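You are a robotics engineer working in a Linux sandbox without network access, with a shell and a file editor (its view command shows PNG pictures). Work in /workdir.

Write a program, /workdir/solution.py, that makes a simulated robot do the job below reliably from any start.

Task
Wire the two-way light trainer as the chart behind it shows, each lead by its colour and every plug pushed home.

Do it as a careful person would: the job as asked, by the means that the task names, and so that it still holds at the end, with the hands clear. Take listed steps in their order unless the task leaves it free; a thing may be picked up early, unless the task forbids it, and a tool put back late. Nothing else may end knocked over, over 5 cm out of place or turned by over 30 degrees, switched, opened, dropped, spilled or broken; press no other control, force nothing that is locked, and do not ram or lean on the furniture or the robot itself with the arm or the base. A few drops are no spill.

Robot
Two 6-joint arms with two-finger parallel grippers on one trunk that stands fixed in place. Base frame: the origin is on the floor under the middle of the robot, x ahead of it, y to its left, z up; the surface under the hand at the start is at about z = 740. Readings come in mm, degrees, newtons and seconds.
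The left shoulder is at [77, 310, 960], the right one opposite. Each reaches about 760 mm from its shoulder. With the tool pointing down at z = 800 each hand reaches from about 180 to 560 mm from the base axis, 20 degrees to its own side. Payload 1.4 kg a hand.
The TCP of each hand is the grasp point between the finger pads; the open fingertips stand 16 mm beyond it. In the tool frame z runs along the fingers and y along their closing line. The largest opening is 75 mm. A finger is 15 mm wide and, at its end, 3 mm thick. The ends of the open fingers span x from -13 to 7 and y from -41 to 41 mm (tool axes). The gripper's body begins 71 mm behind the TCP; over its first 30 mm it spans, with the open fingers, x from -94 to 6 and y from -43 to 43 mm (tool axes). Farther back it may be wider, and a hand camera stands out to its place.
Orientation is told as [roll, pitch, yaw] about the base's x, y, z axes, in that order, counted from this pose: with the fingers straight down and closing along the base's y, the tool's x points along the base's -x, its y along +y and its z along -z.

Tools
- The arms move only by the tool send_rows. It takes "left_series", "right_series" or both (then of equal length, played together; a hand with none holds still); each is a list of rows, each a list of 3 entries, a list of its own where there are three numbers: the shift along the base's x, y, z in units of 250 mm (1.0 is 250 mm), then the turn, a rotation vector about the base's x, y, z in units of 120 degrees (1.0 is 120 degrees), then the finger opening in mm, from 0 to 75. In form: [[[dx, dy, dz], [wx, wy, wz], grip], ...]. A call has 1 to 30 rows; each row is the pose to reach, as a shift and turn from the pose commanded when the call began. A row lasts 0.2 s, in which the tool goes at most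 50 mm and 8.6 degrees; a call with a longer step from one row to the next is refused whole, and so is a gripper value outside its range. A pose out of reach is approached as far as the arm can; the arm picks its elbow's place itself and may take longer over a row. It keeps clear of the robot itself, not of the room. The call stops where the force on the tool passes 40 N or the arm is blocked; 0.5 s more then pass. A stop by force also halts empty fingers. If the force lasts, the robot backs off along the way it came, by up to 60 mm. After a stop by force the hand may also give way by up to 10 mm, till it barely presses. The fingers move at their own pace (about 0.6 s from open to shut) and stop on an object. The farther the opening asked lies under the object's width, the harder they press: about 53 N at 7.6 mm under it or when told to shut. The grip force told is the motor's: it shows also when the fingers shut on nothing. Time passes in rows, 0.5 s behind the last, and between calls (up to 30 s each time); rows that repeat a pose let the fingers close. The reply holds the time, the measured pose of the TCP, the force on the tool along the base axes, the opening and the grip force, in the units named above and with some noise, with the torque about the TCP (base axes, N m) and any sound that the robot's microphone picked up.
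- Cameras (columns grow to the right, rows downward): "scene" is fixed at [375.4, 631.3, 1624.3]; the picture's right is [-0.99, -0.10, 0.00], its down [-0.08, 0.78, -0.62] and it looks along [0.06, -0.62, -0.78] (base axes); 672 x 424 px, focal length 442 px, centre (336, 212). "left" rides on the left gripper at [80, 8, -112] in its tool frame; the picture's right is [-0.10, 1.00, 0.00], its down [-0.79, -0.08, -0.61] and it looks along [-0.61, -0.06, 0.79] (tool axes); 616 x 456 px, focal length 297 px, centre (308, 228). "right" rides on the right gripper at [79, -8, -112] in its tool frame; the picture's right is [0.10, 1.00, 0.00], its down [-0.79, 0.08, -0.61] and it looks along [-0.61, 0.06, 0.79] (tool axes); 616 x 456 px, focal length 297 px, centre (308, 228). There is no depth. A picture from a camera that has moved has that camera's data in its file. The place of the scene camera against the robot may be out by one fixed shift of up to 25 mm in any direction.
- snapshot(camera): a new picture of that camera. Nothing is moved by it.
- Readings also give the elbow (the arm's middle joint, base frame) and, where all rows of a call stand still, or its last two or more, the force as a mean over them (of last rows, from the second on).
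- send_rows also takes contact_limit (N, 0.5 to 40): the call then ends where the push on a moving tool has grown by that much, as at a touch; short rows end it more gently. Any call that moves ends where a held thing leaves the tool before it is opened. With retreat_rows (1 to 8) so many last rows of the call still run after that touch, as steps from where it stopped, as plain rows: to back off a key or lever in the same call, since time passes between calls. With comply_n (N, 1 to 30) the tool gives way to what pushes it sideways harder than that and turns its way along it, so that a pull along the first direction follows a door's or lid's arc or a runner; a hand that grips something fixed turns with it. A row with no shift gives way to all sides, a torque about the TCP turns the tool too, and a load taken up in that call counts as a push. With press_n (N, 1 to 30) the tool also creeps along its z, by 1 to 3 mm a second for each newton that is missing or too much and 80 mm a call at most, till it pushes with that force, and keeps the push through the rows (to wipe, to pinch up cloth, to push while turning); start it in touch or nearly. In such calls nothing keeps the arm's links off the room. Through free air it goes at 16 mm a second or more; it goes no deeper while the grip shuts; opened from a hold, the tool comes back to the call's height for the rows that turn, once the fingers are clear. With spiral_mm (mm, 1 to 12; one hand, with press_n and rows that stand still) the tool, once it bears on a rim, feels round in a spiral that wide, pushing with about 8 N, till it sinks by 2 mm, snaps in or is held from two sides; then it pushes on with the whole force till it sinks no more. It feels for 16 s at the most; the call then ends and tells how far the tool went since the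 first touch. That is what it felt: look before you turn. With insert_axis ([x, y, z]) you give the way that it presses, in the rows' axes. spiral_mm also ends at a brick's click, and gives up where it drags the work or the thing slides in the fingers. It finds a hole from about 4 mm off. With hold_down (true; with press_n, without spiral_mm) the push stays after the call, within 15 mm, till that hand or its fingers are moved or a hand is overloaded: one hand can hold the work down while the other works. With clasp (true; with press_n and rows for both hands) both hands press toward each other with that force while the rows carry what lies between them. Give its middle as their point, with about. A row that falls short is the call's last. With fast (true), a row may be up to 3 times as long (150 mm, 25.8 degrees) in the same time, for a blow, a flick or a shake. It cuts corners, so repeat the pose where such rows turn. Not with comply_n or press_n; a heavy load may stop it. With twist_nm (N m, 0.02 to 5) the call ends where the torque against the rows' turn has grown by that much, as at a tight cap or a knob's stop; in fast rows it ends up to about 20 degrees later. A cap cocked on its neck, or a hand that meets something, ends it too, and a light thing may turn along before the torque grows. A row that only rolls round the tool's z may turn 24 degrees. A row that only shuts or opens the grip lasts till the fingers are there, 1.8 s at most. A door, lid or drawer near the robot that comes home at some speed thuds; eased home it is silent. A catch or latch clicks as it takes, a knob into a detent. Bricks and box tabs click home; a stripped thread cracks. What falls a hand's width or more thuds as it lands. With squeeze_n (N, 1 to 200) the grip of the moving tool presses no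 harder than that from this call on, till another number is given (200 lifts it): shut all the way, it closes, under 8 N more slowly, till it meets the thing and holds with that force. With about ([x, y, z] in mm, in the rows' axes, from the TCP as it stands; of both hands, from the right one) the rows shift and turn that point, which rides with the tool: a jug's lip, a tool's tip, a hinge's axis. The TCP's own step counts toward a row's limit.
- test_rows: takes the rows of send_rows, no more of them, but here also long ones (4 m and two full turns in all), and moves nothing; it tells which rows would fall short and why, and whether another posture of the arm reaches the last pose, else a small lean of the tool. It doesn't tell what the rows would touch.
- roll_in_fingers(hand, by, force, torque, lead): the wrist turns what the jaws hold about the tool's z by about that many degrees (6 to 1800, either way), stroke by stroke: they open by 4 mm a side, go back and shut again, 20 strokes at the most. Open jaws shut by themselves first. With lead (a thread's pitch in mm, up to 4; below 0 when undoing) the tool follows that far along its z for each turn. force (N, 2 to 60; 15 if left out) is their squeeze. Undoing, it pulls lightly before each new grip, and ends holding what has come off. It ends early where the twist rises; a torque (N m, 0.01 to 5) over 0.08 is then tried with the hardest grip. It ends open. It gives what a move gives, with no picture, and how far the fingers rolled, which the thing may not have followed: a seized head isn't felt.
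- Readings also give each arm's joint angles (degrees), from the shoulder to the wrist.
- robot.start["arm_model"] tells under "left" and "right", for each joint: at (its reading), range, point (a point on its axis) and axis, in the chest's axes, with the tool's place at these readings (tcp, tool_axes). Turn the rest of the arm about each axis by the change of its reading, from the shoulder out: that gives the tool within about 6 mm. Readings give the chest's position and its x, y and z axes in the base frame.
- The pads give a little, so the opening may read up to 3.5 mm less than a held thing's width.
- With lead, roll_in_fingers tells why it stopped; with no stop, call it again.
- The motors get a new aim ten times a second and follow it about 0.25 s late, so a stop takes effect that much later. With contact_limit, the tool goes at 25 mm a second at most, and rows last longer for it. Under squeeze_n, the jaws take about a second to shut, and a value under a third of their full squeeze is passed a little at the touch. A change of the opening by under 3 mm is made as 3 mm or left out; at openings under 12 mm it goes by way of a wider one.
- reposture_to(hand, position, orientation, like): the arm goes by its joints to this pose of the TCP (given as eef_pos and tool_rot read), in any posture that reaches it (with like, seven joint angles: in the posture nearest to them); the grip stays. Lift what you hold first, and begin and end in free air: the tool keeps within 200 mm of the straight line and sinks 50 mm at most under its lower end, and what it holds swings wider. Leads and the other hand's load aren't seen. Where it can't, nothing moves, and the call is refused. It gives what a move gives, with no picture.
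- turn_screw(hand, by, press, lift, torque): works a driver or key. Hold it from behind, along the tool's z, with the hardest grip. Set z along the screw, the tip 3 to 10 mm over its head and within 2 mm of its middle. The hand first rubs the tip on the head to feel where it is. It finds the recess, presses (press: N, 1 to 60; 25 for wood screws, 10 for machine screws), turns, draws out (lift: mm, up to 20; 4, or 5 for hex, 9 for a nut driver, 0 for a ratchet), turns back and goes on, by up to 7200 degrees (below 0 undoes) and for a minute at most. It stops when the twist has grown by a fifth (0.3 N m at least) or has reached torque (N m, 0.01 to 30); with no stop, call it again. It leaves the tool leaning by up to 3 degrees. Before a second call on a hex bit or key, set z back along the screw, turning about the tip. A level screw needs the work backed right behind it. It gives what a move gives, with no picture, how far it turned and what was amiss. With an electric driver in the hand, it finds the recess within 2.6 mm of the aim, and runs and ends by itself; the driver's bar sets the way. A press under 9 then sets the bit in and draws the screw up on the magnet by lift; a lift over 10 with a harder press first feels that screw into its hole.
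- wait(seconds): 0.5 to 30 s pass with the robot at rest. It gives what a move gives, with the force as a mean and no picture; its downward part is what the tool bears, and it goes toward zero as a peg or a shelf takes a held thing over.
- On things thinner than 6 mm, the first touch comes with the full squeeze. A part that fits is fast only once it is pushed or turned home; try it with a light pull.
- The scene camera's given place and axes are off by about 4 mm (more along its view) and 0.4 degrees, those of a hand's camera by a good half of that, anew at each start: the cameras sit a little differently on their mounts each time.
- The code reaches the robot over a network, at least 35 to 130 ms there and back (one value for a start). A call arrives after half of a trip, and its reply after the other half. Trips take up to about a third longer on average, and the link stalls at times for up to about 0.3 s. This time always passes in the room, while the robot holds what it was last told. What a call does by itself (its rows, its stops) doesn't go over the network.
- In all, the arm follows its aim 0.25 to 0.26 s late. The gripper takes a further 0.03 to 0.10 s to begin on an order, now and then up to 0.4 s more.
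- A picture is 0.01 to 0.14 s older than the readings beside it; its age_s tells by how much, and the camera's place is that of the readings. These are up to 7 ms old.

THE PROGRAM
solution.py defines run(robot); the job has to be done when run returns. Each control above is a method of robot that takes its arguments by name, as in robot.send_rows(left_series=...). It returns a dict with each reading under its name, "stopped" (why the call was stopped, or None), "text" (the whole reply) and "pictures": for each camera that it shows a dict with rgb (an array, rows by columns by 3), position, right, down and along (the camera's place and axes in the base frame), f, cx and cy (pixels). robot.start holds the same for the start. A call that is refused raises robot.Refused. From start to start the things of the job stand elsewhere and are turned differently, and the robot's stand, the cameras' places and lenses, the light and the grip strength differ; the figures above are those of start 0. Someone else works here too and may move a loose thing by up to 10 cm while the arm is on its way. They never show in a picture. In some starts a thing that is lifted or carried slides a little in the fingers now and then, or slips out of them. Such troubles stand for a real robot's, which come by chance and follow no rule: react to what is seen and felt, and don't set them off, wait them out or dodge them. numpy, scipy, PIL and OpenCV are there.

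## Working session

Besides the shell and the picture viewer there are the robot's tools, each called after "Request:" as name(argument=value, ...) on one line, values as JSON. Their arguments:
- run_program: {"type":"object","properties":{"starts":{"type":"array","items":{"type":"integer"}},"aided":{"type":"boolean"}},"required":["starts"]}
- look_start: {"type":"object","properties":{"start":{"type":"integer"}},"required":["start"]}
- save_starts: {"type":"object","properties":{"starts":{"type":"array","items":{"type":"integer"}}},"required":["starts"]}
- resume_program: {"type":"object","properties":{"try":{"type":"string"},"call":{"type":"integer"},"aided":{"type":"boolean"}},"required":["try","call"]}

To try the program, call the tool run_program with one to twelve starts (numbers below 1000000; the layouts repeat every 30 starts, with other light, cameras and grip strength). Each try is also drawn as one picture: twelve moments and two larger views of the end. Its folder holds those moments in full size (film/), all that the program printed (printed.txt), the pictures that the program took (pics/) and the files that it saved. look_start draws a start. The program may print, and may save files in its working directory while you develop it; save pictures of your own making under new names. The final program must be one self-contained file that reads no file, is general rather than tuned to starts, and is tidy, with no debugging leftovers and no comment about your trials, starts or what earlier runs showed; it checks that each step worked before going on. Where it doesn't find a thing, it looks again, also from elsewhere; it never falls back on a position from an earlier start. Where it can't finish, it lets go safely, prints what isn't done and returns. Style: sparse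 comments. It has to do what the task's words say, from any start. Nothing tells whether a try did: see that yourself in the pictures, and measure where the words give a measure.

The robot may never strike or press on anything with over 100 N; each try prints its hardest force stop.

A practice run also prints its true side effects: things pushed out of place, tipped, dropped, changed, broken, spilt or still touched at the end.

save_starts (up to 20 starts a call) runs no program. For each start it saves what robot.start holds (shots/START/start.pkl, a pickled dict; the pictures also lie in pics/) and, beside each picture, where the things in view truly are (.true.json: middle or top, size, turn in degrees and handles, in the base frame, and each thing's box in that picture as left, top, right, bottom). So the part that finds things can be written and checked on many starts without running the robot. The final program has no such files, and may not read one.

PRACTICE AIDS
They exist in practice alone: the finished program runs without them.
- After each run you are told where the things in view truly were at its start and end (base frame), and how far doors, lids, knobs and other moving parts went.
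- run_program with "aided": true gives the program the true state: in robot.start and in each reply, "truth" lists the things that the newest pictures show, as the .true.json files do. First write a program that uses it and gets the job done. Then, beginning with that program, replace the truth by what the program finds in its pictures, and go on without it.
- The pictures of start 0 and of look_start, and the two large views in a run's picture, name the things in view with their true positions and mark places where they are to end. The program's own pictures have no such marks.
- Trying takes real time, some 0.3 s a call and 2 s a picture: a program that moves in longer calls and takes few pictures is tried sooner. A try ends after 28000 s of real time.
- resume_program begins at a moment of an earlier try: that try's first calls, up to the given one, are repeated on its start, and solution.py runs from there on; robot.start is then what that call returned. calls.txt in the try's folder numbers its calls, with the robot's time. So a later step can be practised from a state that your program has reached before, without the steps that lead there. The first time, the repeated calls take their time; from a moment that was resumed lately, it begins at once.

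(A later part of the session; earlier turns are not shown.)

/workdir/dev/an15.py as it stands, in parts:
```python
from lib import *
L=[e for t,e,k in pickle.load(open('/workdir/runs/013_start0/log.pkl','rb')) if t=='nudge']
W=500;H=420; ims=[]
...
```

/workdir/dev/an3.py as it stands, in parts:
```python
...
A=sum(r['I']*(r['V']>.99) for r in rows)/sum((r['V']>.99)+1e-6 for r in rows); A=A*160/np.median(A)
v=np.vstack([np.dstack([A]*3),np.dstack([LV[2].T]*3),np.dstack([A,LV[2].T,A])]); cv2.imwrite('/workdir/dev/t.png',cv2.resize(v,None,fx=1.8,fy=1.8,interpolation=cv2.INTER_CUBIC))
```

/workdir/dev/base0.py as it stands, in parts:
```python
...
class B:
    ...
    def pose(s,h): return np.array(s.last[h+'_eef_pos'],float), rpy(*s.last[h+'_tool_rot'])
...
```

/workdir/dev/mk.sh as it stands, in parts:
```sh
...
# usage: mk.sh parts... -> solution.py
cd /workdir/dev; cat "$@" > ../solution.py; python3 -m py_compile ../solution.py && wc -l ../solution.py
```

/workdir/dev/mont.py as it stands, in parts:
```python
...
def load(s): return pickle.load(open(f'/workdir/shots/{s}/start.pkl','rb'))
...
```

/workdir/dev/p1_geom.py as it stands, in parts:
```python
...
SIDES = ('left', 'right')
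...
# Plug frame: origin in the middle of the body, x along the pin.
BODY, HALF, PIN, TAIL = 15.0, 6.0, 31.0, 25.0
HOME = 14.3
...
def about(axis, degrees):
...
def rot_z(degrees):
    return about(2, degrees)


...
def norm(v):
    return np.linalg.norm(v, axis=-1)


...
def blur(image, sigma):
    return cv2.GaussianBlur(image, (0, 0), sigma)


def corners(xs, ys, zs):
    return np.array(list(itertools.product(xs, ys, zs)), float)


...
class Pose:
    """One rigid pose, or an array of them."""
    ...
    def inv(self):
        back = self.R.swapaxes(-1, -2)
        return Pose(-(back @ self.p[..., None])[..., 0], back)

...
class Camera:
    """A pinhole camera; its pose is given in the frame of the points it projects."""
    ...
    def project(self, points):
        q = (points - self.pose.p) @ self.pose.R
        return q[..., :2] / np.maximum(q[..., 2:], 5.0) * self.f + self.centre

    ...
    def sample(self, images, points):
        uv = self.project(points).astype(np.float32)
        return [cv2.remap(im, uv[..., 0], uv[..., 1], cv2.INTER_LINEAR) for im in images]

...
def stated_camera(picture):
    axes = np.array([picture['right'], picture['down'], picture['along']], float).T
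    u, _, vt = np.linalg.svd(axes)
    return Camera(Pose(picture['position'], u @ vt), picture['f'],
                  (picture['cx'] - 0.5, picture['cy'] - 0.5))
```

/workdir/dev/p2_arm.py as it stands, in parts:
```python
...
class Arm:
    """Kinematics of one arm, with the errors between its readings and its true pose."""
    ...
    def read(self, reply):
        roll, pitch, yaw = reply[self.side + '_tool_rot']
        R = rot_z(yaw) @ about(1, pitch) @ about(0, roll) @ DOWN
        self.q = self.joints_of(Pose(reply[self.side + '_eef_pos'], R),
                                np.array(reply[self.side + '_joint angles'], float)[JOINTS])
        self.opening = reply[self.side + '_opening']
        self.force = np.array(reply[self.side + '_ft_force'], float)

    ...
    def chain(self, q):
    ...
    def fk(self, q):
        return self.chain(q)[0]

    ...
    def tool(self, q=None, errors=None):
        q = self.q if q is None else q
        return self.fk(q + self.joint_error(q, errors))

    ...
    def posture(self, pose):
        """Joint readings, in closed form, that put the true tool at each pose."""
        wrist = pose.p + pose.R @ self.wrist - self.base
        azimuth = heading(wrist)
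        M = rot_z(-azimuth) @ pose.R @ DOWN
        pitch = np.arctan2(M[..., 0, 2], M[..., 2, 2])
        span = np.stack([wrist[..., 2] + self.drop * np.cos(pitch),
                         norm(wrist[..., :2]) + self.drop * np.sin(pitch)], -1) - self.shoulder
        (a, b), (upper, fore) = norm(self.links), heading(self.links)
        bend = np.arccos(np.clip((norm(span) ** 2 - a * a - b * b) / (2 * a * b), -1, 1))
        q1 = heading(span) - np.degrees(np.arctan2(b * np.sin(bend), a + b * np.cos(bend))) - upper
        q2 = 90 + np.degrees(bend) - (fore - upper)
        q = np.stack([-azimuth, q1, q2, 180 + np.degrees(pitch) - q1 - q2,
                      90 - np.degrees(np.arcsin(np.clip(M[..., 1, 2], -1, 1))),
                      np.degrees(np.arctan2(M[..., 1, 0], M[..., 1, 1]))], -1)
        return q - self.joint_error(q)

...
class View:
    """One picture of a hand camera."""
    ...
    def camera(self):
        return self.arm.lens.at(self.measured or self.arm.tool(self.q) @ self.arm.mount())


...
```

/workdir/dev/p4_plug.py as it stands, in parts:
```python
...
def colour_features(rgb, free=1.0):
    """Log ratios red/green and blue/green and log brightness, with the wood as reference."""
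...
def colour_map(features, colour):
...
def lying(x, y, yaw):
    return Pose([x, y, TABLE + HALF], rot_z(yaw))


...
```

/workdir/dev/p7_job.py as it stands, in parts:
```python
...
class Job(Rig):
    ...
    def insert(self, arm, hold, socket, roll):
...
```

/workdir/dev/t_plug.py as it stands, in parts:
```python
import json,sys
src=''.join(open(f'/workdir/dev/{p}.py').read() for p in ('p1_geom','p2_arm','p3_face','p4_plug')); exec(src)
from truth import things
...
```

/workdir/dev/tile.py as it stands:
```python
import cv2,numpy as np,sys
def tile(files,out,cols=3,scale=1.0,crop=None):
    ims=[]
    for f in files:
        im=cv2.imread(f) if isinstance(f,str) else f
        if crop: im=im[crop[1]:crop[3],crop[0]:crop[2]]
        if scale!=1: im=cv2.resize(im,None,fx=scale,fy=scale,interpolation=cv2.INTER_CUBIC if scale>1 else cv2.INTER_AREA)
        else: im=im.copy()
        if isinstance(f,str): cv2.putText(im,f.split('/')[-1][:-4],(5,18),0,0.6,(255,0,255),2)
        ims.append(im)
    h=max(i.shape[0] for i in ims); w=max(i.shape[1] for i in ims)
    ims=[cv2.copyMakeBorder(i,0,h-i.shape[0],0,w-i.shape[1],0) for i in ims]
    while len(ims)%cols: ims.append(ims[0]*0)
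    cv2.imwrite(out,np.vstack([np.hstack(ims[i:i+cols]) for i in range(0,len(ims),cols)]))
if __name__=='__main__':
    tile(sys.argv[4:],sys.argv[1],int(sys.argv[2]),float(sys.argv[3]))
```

```bash
cd /workdir/dev; cat > lib.py <<'E'
import json,sys,os,glob
PARTS=[p for p in sorted(os.listdir('/workdir/dev')) if p[0]=='p' and p[1].isdigit() and p.endswith('.py')]
for _p in PARTS: exec(compile(open('/workdir/dev/'+_p).read(),'/workdir/dev/'+_p,'exec'))
np.set_printoptions(precision=1,suppress=True,linewidth=170)
def dbg(*a): pass
class Run:
    def __init__(s,name):
        s.dir=glob.glob(f'/workdir/runs/*{name}')[-1]
        s.log,s.start=pickle.load(open(s.dir+'/log.pkl','rb'))
        s.snaps={e['n']:e for t,e in s.log if t=='snap'}
        s.files=sorted((f for f in glob.glob(s.dir+'/pics/*.png') if not f.split('/')[-1].startswith('000') and 'scene' not in f),key=lambda f:int(f.split('/')[-1].split('_')[0]))
        s.arms={x:Arm(s.start,x) for x in SIDES}
    def view(s,n,final=False):
        import copy
        e=s.snaps[n]; a=copy.copy(s.arms[e['side']]); a.errors=e['errors']; a.mount_shift=e['shift']; a.opening=e['opening']; a.q=e['q']
        v=View(a,{**e['picture'],'rgb':cv2.imread(s.files[n-1])[...,::-1].copy()}); v.truth=e['truth']; v.n=n; v.entry=e
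        v.trainer=Pose(e['place'][:3],rot_z(e['place'][3])); return v
    def sheet(s,ns,cols=3,scale=0.8,out='/workdir/dev/t.png'):
        ims=[]
        for n in ns:
            im=cv2.imread(s.files[n-1])[::-1,::-1].copy(); cv2.putText(im,str(n),(5,22),0,0.8,(255,0,255),2); ims.append(im)
        tile(ims,out,cols,scale)
def zoomed(v,cam,centre,half=60,z=5):
    u,w=cam.project(np.array(centre,float))
    M=np.array([[z,0,(half-u)*z],[0,z,(half-w)*z]])
    im=cv2.warpAffine(np.ascontiguousarray(v.rgb[...,::-1]),M,(2*half*z,2*half*z),flags=cv2.INTER_CUBIC)
    return im,Camera(cam.pose,cam.f*z,cam.centre*z+M[:,2])
def outline(im,cam,solids,pose,col):
    for s in solids: cv2.polylines(im,[cv2.convexHull((cam.project(pose(s))*16).astype(np.int32))],True,col,1,cv2.LINE_AA,4)
from tile import tile
E
cat > t_x.py <<'E'
exec(open('lib.py').read())
r=Run('014_start16'); print(len(r.files),len(r.snaps))
for a in r.arms.values(): print(a.q0,a.chain(np.array([0.,0,90,90,90,0]))[1].round(2).tolist(),a.limits.tolist())
a=r.arms['right']; e=r.snaps[43]; a.errors=e['errors']; T=Pose(e['place'][:3],rot_z(e['place'][3]))
for t,m in r.log:
    if t=='move' and 232<m['clock']<252: print(m['clock'],m['n'],T.inv()(a.tool(m['q']).p),T.inv()(a.tool(m['cmd']).p),m['F'],m['opening'])
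r.sheet([39,43,45,53,61,83,95,108,110])
E
python3 t_x.py
```

```text
111 111
[-28.1   5.3  93.8  80.8  90.7 -27.8] [[0.0, 0.0, -1.0], [0.0, 1.0, 0.0], [0.0, 1.0, 0.0], [0.0, 1.0, 0.0], [1.0, -0.0, -0.0], [-0.0, 0.0, 1.0]] [[-148.0, 173.0], [-88.0, 118.0], [2.0, 175.0], [-88.0, 88.0], [2.0, 178.0], [-118.0, 118.0]]
[25.6  6.6 92.3 82.2 89.6 25.4] [[0.0, 0.0, 1.0], [-0.0, 1.0, 0.0], [-0.0, 1.0, -0.0], [-0.0, 1.0, -0.0], [-1.0, -0.0, -0.0], [0.0, -0.0, -1.0]] [[-148.0, 173.0], [-88.0, 118.0], [2.0, 175.0], [-88.0, 88.0], [2.0, 178.0], [-118.0, 118.0]]
233.9 10 [-84.9 -89.3 -23.6] [-87.9 -91.9 -31. ] [-2.3 -2.5  8.2] 27.9
235.2 1 [-82.2 -90.2 -23.6] [-87.9 -91.9 -31. ] [-0.2  0.6  2.3] 11.2
236.8 5 [ -79.9 -119.5   71.5] [ -75.7 -119.4   79.3] [-0.7  0.7 -0.7] 11.1
239.7 11 [-81.5  15.9  54.5] [-95.  189.   79.3] [  1.6 -33.8  -6.2] 11.1
241.0 7 [-85.5  -0.9  40.1] [-85.5  -0.9  40.1] [ 0.  -0.4 -0.2] 11.1
243.9 8 [-77.6  -6.5  64.5] [-81.5 -30.7  79.3] [ 2.3  0.2 -0.5] 11.1
245.8 6 [-109.2   21.8   48.9] [-116.9  168.    79.3] [  6.8 -31.8  -4.8] 11.1
247.6 6 [-112.     5.8   -6.7] [-112.     5.8   -6.7] [-0.3 -0.7  0. ] 11.1
248.6 1 [-103.4   18.8  -16.4] [-112.     5.8   -6.7] [-0.1 -3.1  0.8] 25.2
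250.8 8 [-94.4  43.2  94.7] [-103.4   18.8  114.3] [-1.7 -0.9 -0.7] 25.1
```

View /workdir/dev/t.png

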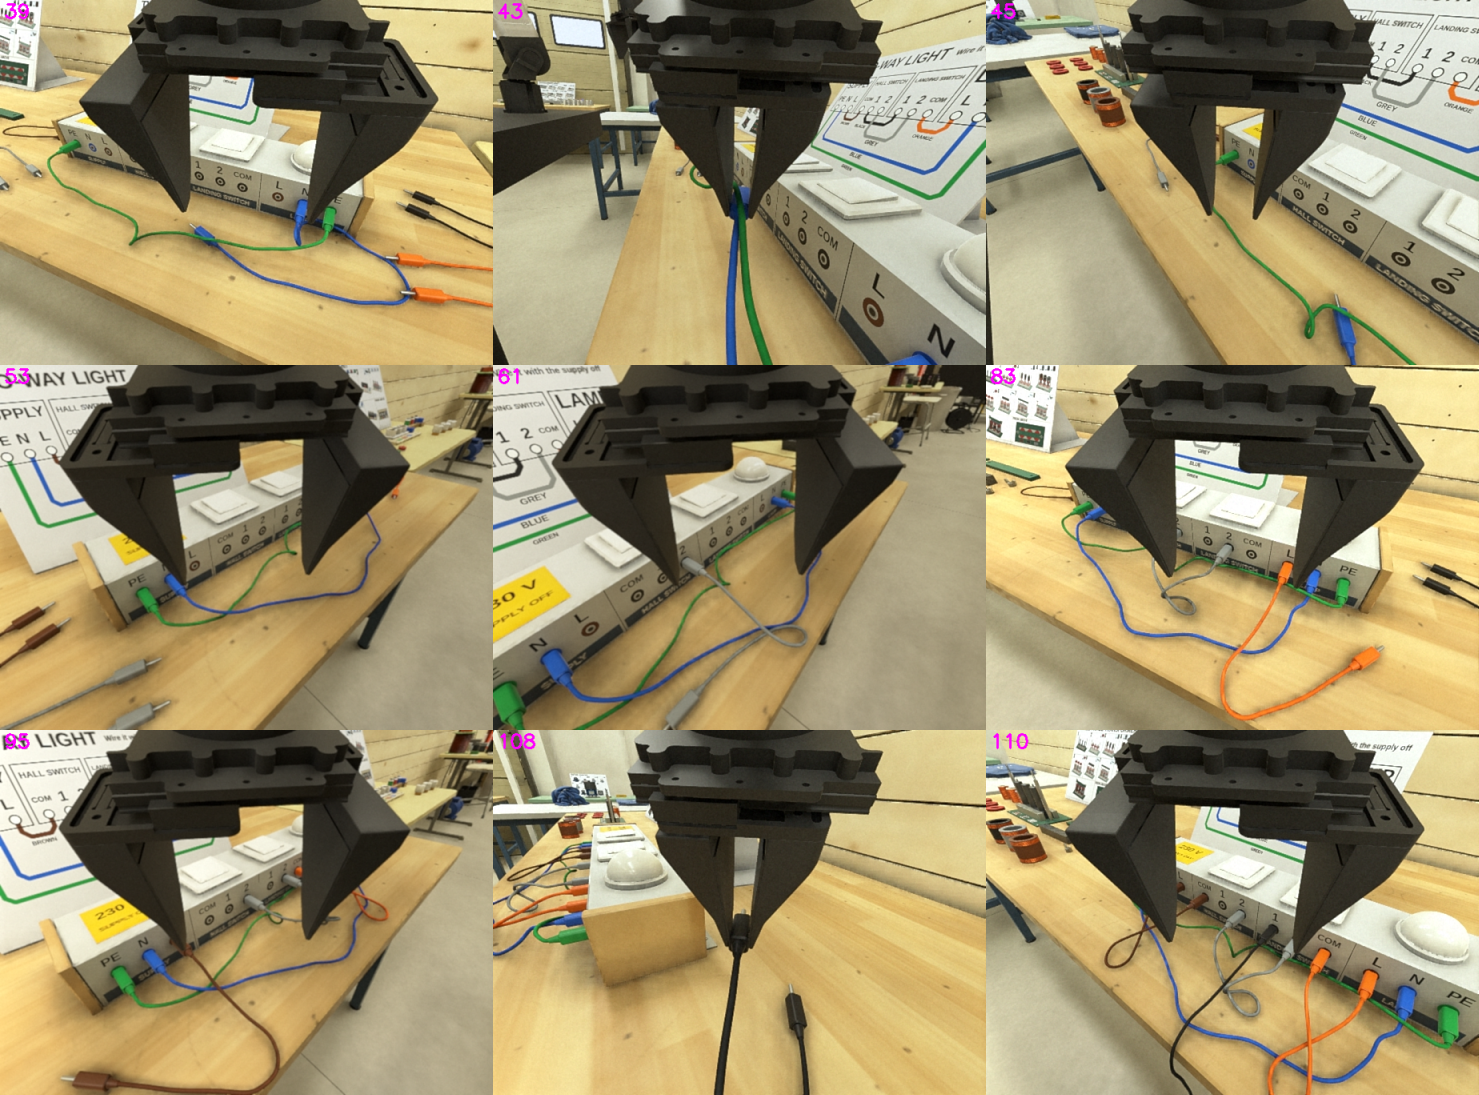

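```bash
cd /workdir/dev; python3 - <<'E'
s=open('p2_arm.py').read()
s=s.replace('''        q = np.stack([-azimuth, q1, q2, 180 + np.degrees(pitch) - q1 - q2,
                      90 - np.degrees(np.arcsin(np.clip(M[..., 1, 2], -1, 1))),
                      np.degrees(np.arctan2(M[..., 1, 0], M[..., 1, 1]))], -1)
''','''        q = np.stack([-self.sign * azimuth, q1, q2, 180 + np.degrees(pitch) - q1 - q2,
                      90 - self.sign * np.degrees(np.arcsin(np.clip(M[..., 1, 2], -1, 1))),
                      self.sign * np.degrees(np.arctan2(M[..., 1, 0], M[..., 1, 1]))], -1)
''')
open('p2_arm.py','w').write(s)
E
cat > t_x.py <<'E'
exec(open('lib.py').read())
r=Run('014_start16'); rng=np.random.default_rng(0)
for a in r.arms.values():
    Q=rng.uniform([-60,0,30,-30,60,-110],[60,60,130,70,120,110],(200,6)); print(np.percentile([np.abs(a.posture(a.fk(q))-q).max() for q in Q],[50,90,99]))
ims=[]
for r,lim in ((r,200),(Run('014_start0'),62)):
  for n,e in r.snaps.items():
    if 'hold' in e and n<lim:
        v=r.view(n); im,cam=zoomed(v,v.in_hand,[3,0,11],half=44,z=2.5 if 0 else 3); im=im[:,40:-40].copy()
        H=Pose(*e['hold']).inv()
        for p in ([BODY,0,HALF-1],[-BODY,0,HALF-1],[-BODY,0,1-HALF],[PIN,0,1.5]):
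            u,w=cam.project(H(p)); cv2.line(im,(0,int(w)),(22,int(w)),(0,0,255),1); cv2.line(im,(160,int(w)),(184,int(w)),(0,0,255),1)
        cv2.putText(im,str(n),(5,20),0,0.6,(255,0,255),2); ims.append(im)
print(len(ims)); tile(ims[:50],'t.png',10)
E
python3 t_x.py
```

```text
[0.  0.  0.1]
[0.  0.1 0.1]
44
```

View /workdir/dev/t.png

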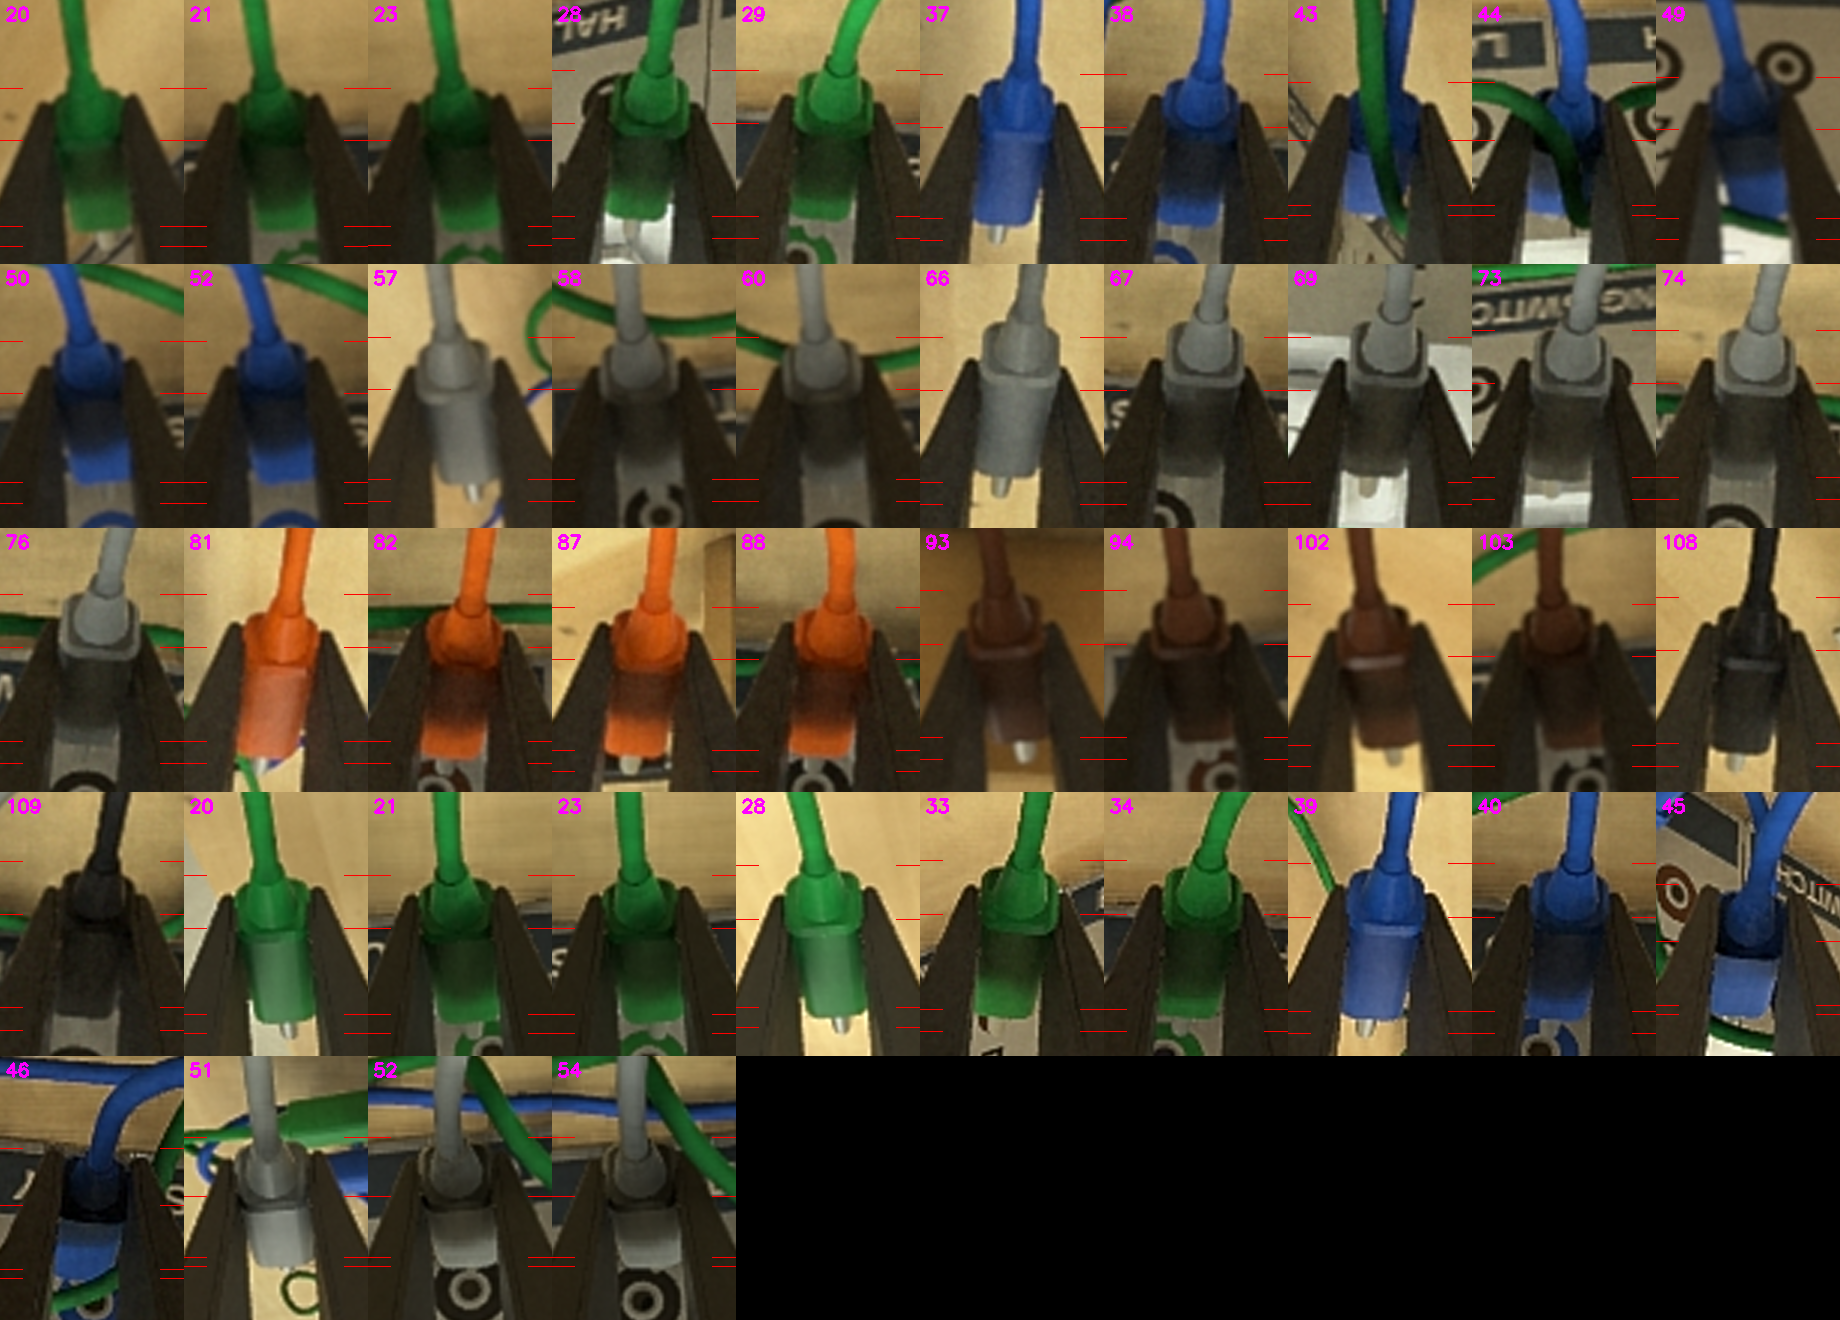

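```bash
cd /workdir/dev; cat > t_x.py <<'E'
exec(open('lib.py').read())
r=Run('014_start16'); r0=Run('014_start0')
print([t for t in r.snaps[78]['truth'] if t['name']=='orange plug'][0])
ims=[]
def ortho(v,plug,z):
    x,y=np.meshgrid(np.arange(-36,40,0.125),np.arange(-14,14,0.125))
    im=v.camera.sample([np.ascontiguousarray(v.rgb[...,::-1])],plug(np.stack([x,y,0*x+z],-1).reshape(-1,3)).reshape(x.shape+(3,)))[0]
    for k in range(-35,40,5): cv2.line(im,(int((k+36)*8),0),(int((k+36)*8),12 if k%15 else 30),(0,0,255),1)
    c=plug.inv()(v.camera.pose.p); cv2.putText(im,f'{v.n} cam {c.round()}',(5,215),0,0.5,(255,0,255),1)
    return im
rows=[]
for R in (r,r0):
  for n,e in R.snaps.items():
    for col,c,rad,found in e.get('scans',[]):
        for s,p,yaw in found:
            v=None; pl=lying(p[0],p[1],yaw); cam=np.array(e['picture']['position']); c=pl.inv()(cam)
            if s>0.55 and abs(c[0])<0.3*c[2] and norm(c)<330: rows.append((norm(c),R,n,pl))
rows.sort(key=lambda x:x[0]); print(len(rows))
for d,R,n,pl in rows[:9]: ims.append(ortho(R.view(n),pl,3))
tile(ims,'t.png',3)
E
python3 t_x.py
```

```text
{'name': 'orange plug', 'centre': [409.0, -406.0, 746.0], 'size': [12.0, 12.0, 46.0], 'yaw': 18.0, 'tilt': 90, 'foot_top_z': [740.0, 752.0]}
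34
```

View /workdir/dev/t.png

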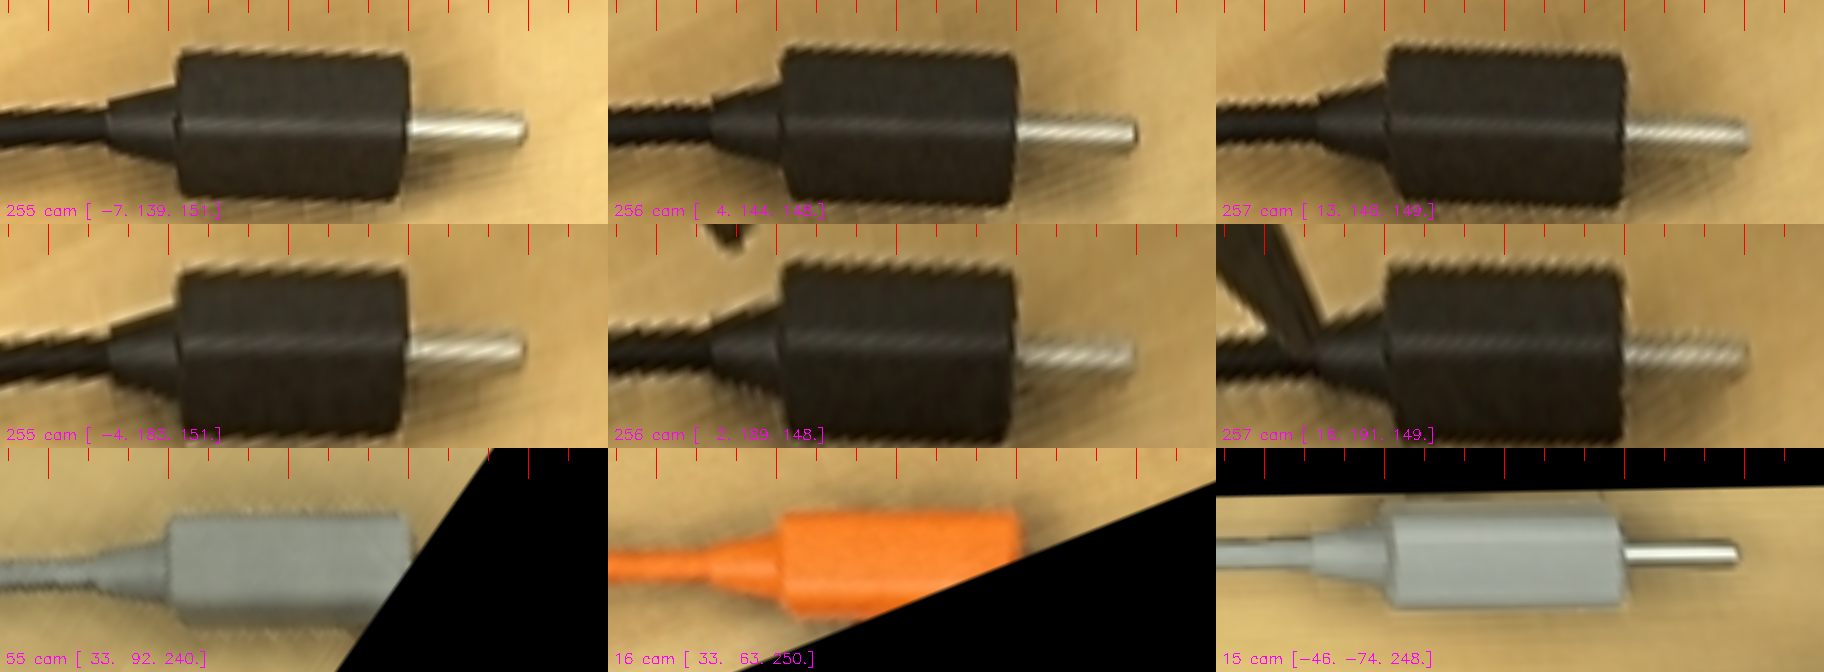

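```bash
cd /workdir/dev; sed -i 's/BODY, HALF, PIN, TAIL = 15.0, 6.0, 31.0, 25.0/BODY, HALF, PIN, TAIL = 15.0, 6.0, 31.0, 24.0/' p1_geom.py
cat > p4b_hand.py <<'E'


def plug_edges():
    """Pairs of points just inside and just outside the edges that show in the fingers, with weights."""
    edges = [((14.4, y, 5.4), (0.5, 0, 0.87), 1.0) for y in (-4, -3.3, -2.6, 2.6, 3.3, 4)]
    edges += [((-14.2, y, 5.6), (0.5, 0, 0.87), 0.3) for y in (-3, -1, 1, 3)]
    for s in (1, -1):
        edges += [((-14.4, 4.2 * s, -5.3), (-0.5, 0.2 * s, -0.85), 0.7), ((-14.5, 5.2 * s, -4.8), (-0.35, 0.7 * s, -0.6), 0.7),
                  ((-14.3, 5.9 * s, -3), (0, s, 0), 0.4), ((-23.5, 2.5 * s, 0), (0, s, 0), 0.3)]
    points, normals, weights = map(np.array, zip(*edges))
    return points, normals, weights


def fit_hold(view, colour, hold, spread):
    """Corrects the pose of the plug in the fingers by its edges in the picture."""
    features = colour_features(view.rgb, view.free)
    image = np.log(blur(view.rgb.astype(np.float32), 0.5) + 12)
    wood, own = colour_map(features, 'wood'), colour_map(features, colour)
    points, normals, weights = plug_edges()
    changes = corners(np.arange(-12, 12.1, 1), np.arange(-7, 7.1, 0.33), np.arange(-24, 24.1, 2))
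    plugs = hold.inv() @ Pose(np.insert(changes[:, :2], 1, 0, 1), about(1, changes[:, 2]))
    inner, outer = [view.in_hand.sample([image, wood, own], plugs(points + d * normals)) for d in (-0.6, 0.6)]
    contrast = norm(inner[0] - outer[0])
    score = contrast / (contrast + 0.2)
    rim = weights != 0.3
    deep, far = [view.in_hand.sample([wood, own], plugs(points + d * normals)) for d in (-1.5, 1.5)]
    score += rim * (-0.6 * deep[0] + (0.4 * (deep[1] - far[1]) if colour in ('green', 'blue', 'orange') else 0))
    total = score @ weights - 1.2 * np.log1p(((changes / spread) ** 2).sum(1) / 2)
    best = total.argmax()
    near = np.exp(4 * (total - total[best])) * (np.abs(changes - changes[best]) <= (4, 2, 4)).all(1)
    change = near @ changes / near.sum()
    return (hold.inv() @ Pose([change[0], 0, change[1]], about(1, change[2]))).inv(), change, score[best] @ weights / weights.sum()
E
cat > t_hand.py <<'E'
exec(open('lib.py').read())
ims=[]
for name,lo,hi in eval(sys.argv[1]):
  r=Run(name)
  for n,e in r.snaps.items():
    if 'hold' in e and lo<=n<hi:
        v=r.view(n); col=[r.snaps[k]['scans'][-1][0] for k in range(n,0,-1) if 'scans' in r.snaps[k]][0]
        hold=Pose(*e['hold']); t0=time.time()
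        new,ch,q=fit_hold(v,col,hold,np.array([2.5,0.8,2.5])); dt=time.time()-t0
        im,cam=zoomed(v,v.in_hand,[3,0,11],half=44,z=3)
        P,N,W=plug_edges()
        for u,w in cam.project(new.inv()(P)): cv2.circle(im,(int(u),int(w)),1,(0,255,255),-1)
        im=im[:,40:-40].copy()
        tr=[t['tilt']-90 for t in e['truth'] or [] if 'plug' in t['name'] and norm(np.array(t['centre'])-v.arm.tool().p)<35]
        pl=v.arm.tool()@new.inv()
        cv2.putText(im,f'{n} q{q:.2f}',(5,15),0,0.5,(255,0,255),2); cv2.putText(im,f'{ch.round(1)}',(0,240),0,0.5,(255,255,255),1)
        cv2.putText(im,f'{np.degrees(-pl.R[2,0]):.0f} vs {tr}',(0,258),0,0.5,(255,255,255),1); ims.append(im)
print(len(ims),dt); tile(ims[:50],'t.png',10)
E
sed -i "s/p\[0\]=='p' and p\[1\].isdigit()/p[0]=='p' and p[1].isdigit()/" lib.py
python3 t_hand.py "[('014_start16',0,200),('014_start0',20,55),('014_start0',95,112)]"
```

```text
51 0.21733856201171875
```

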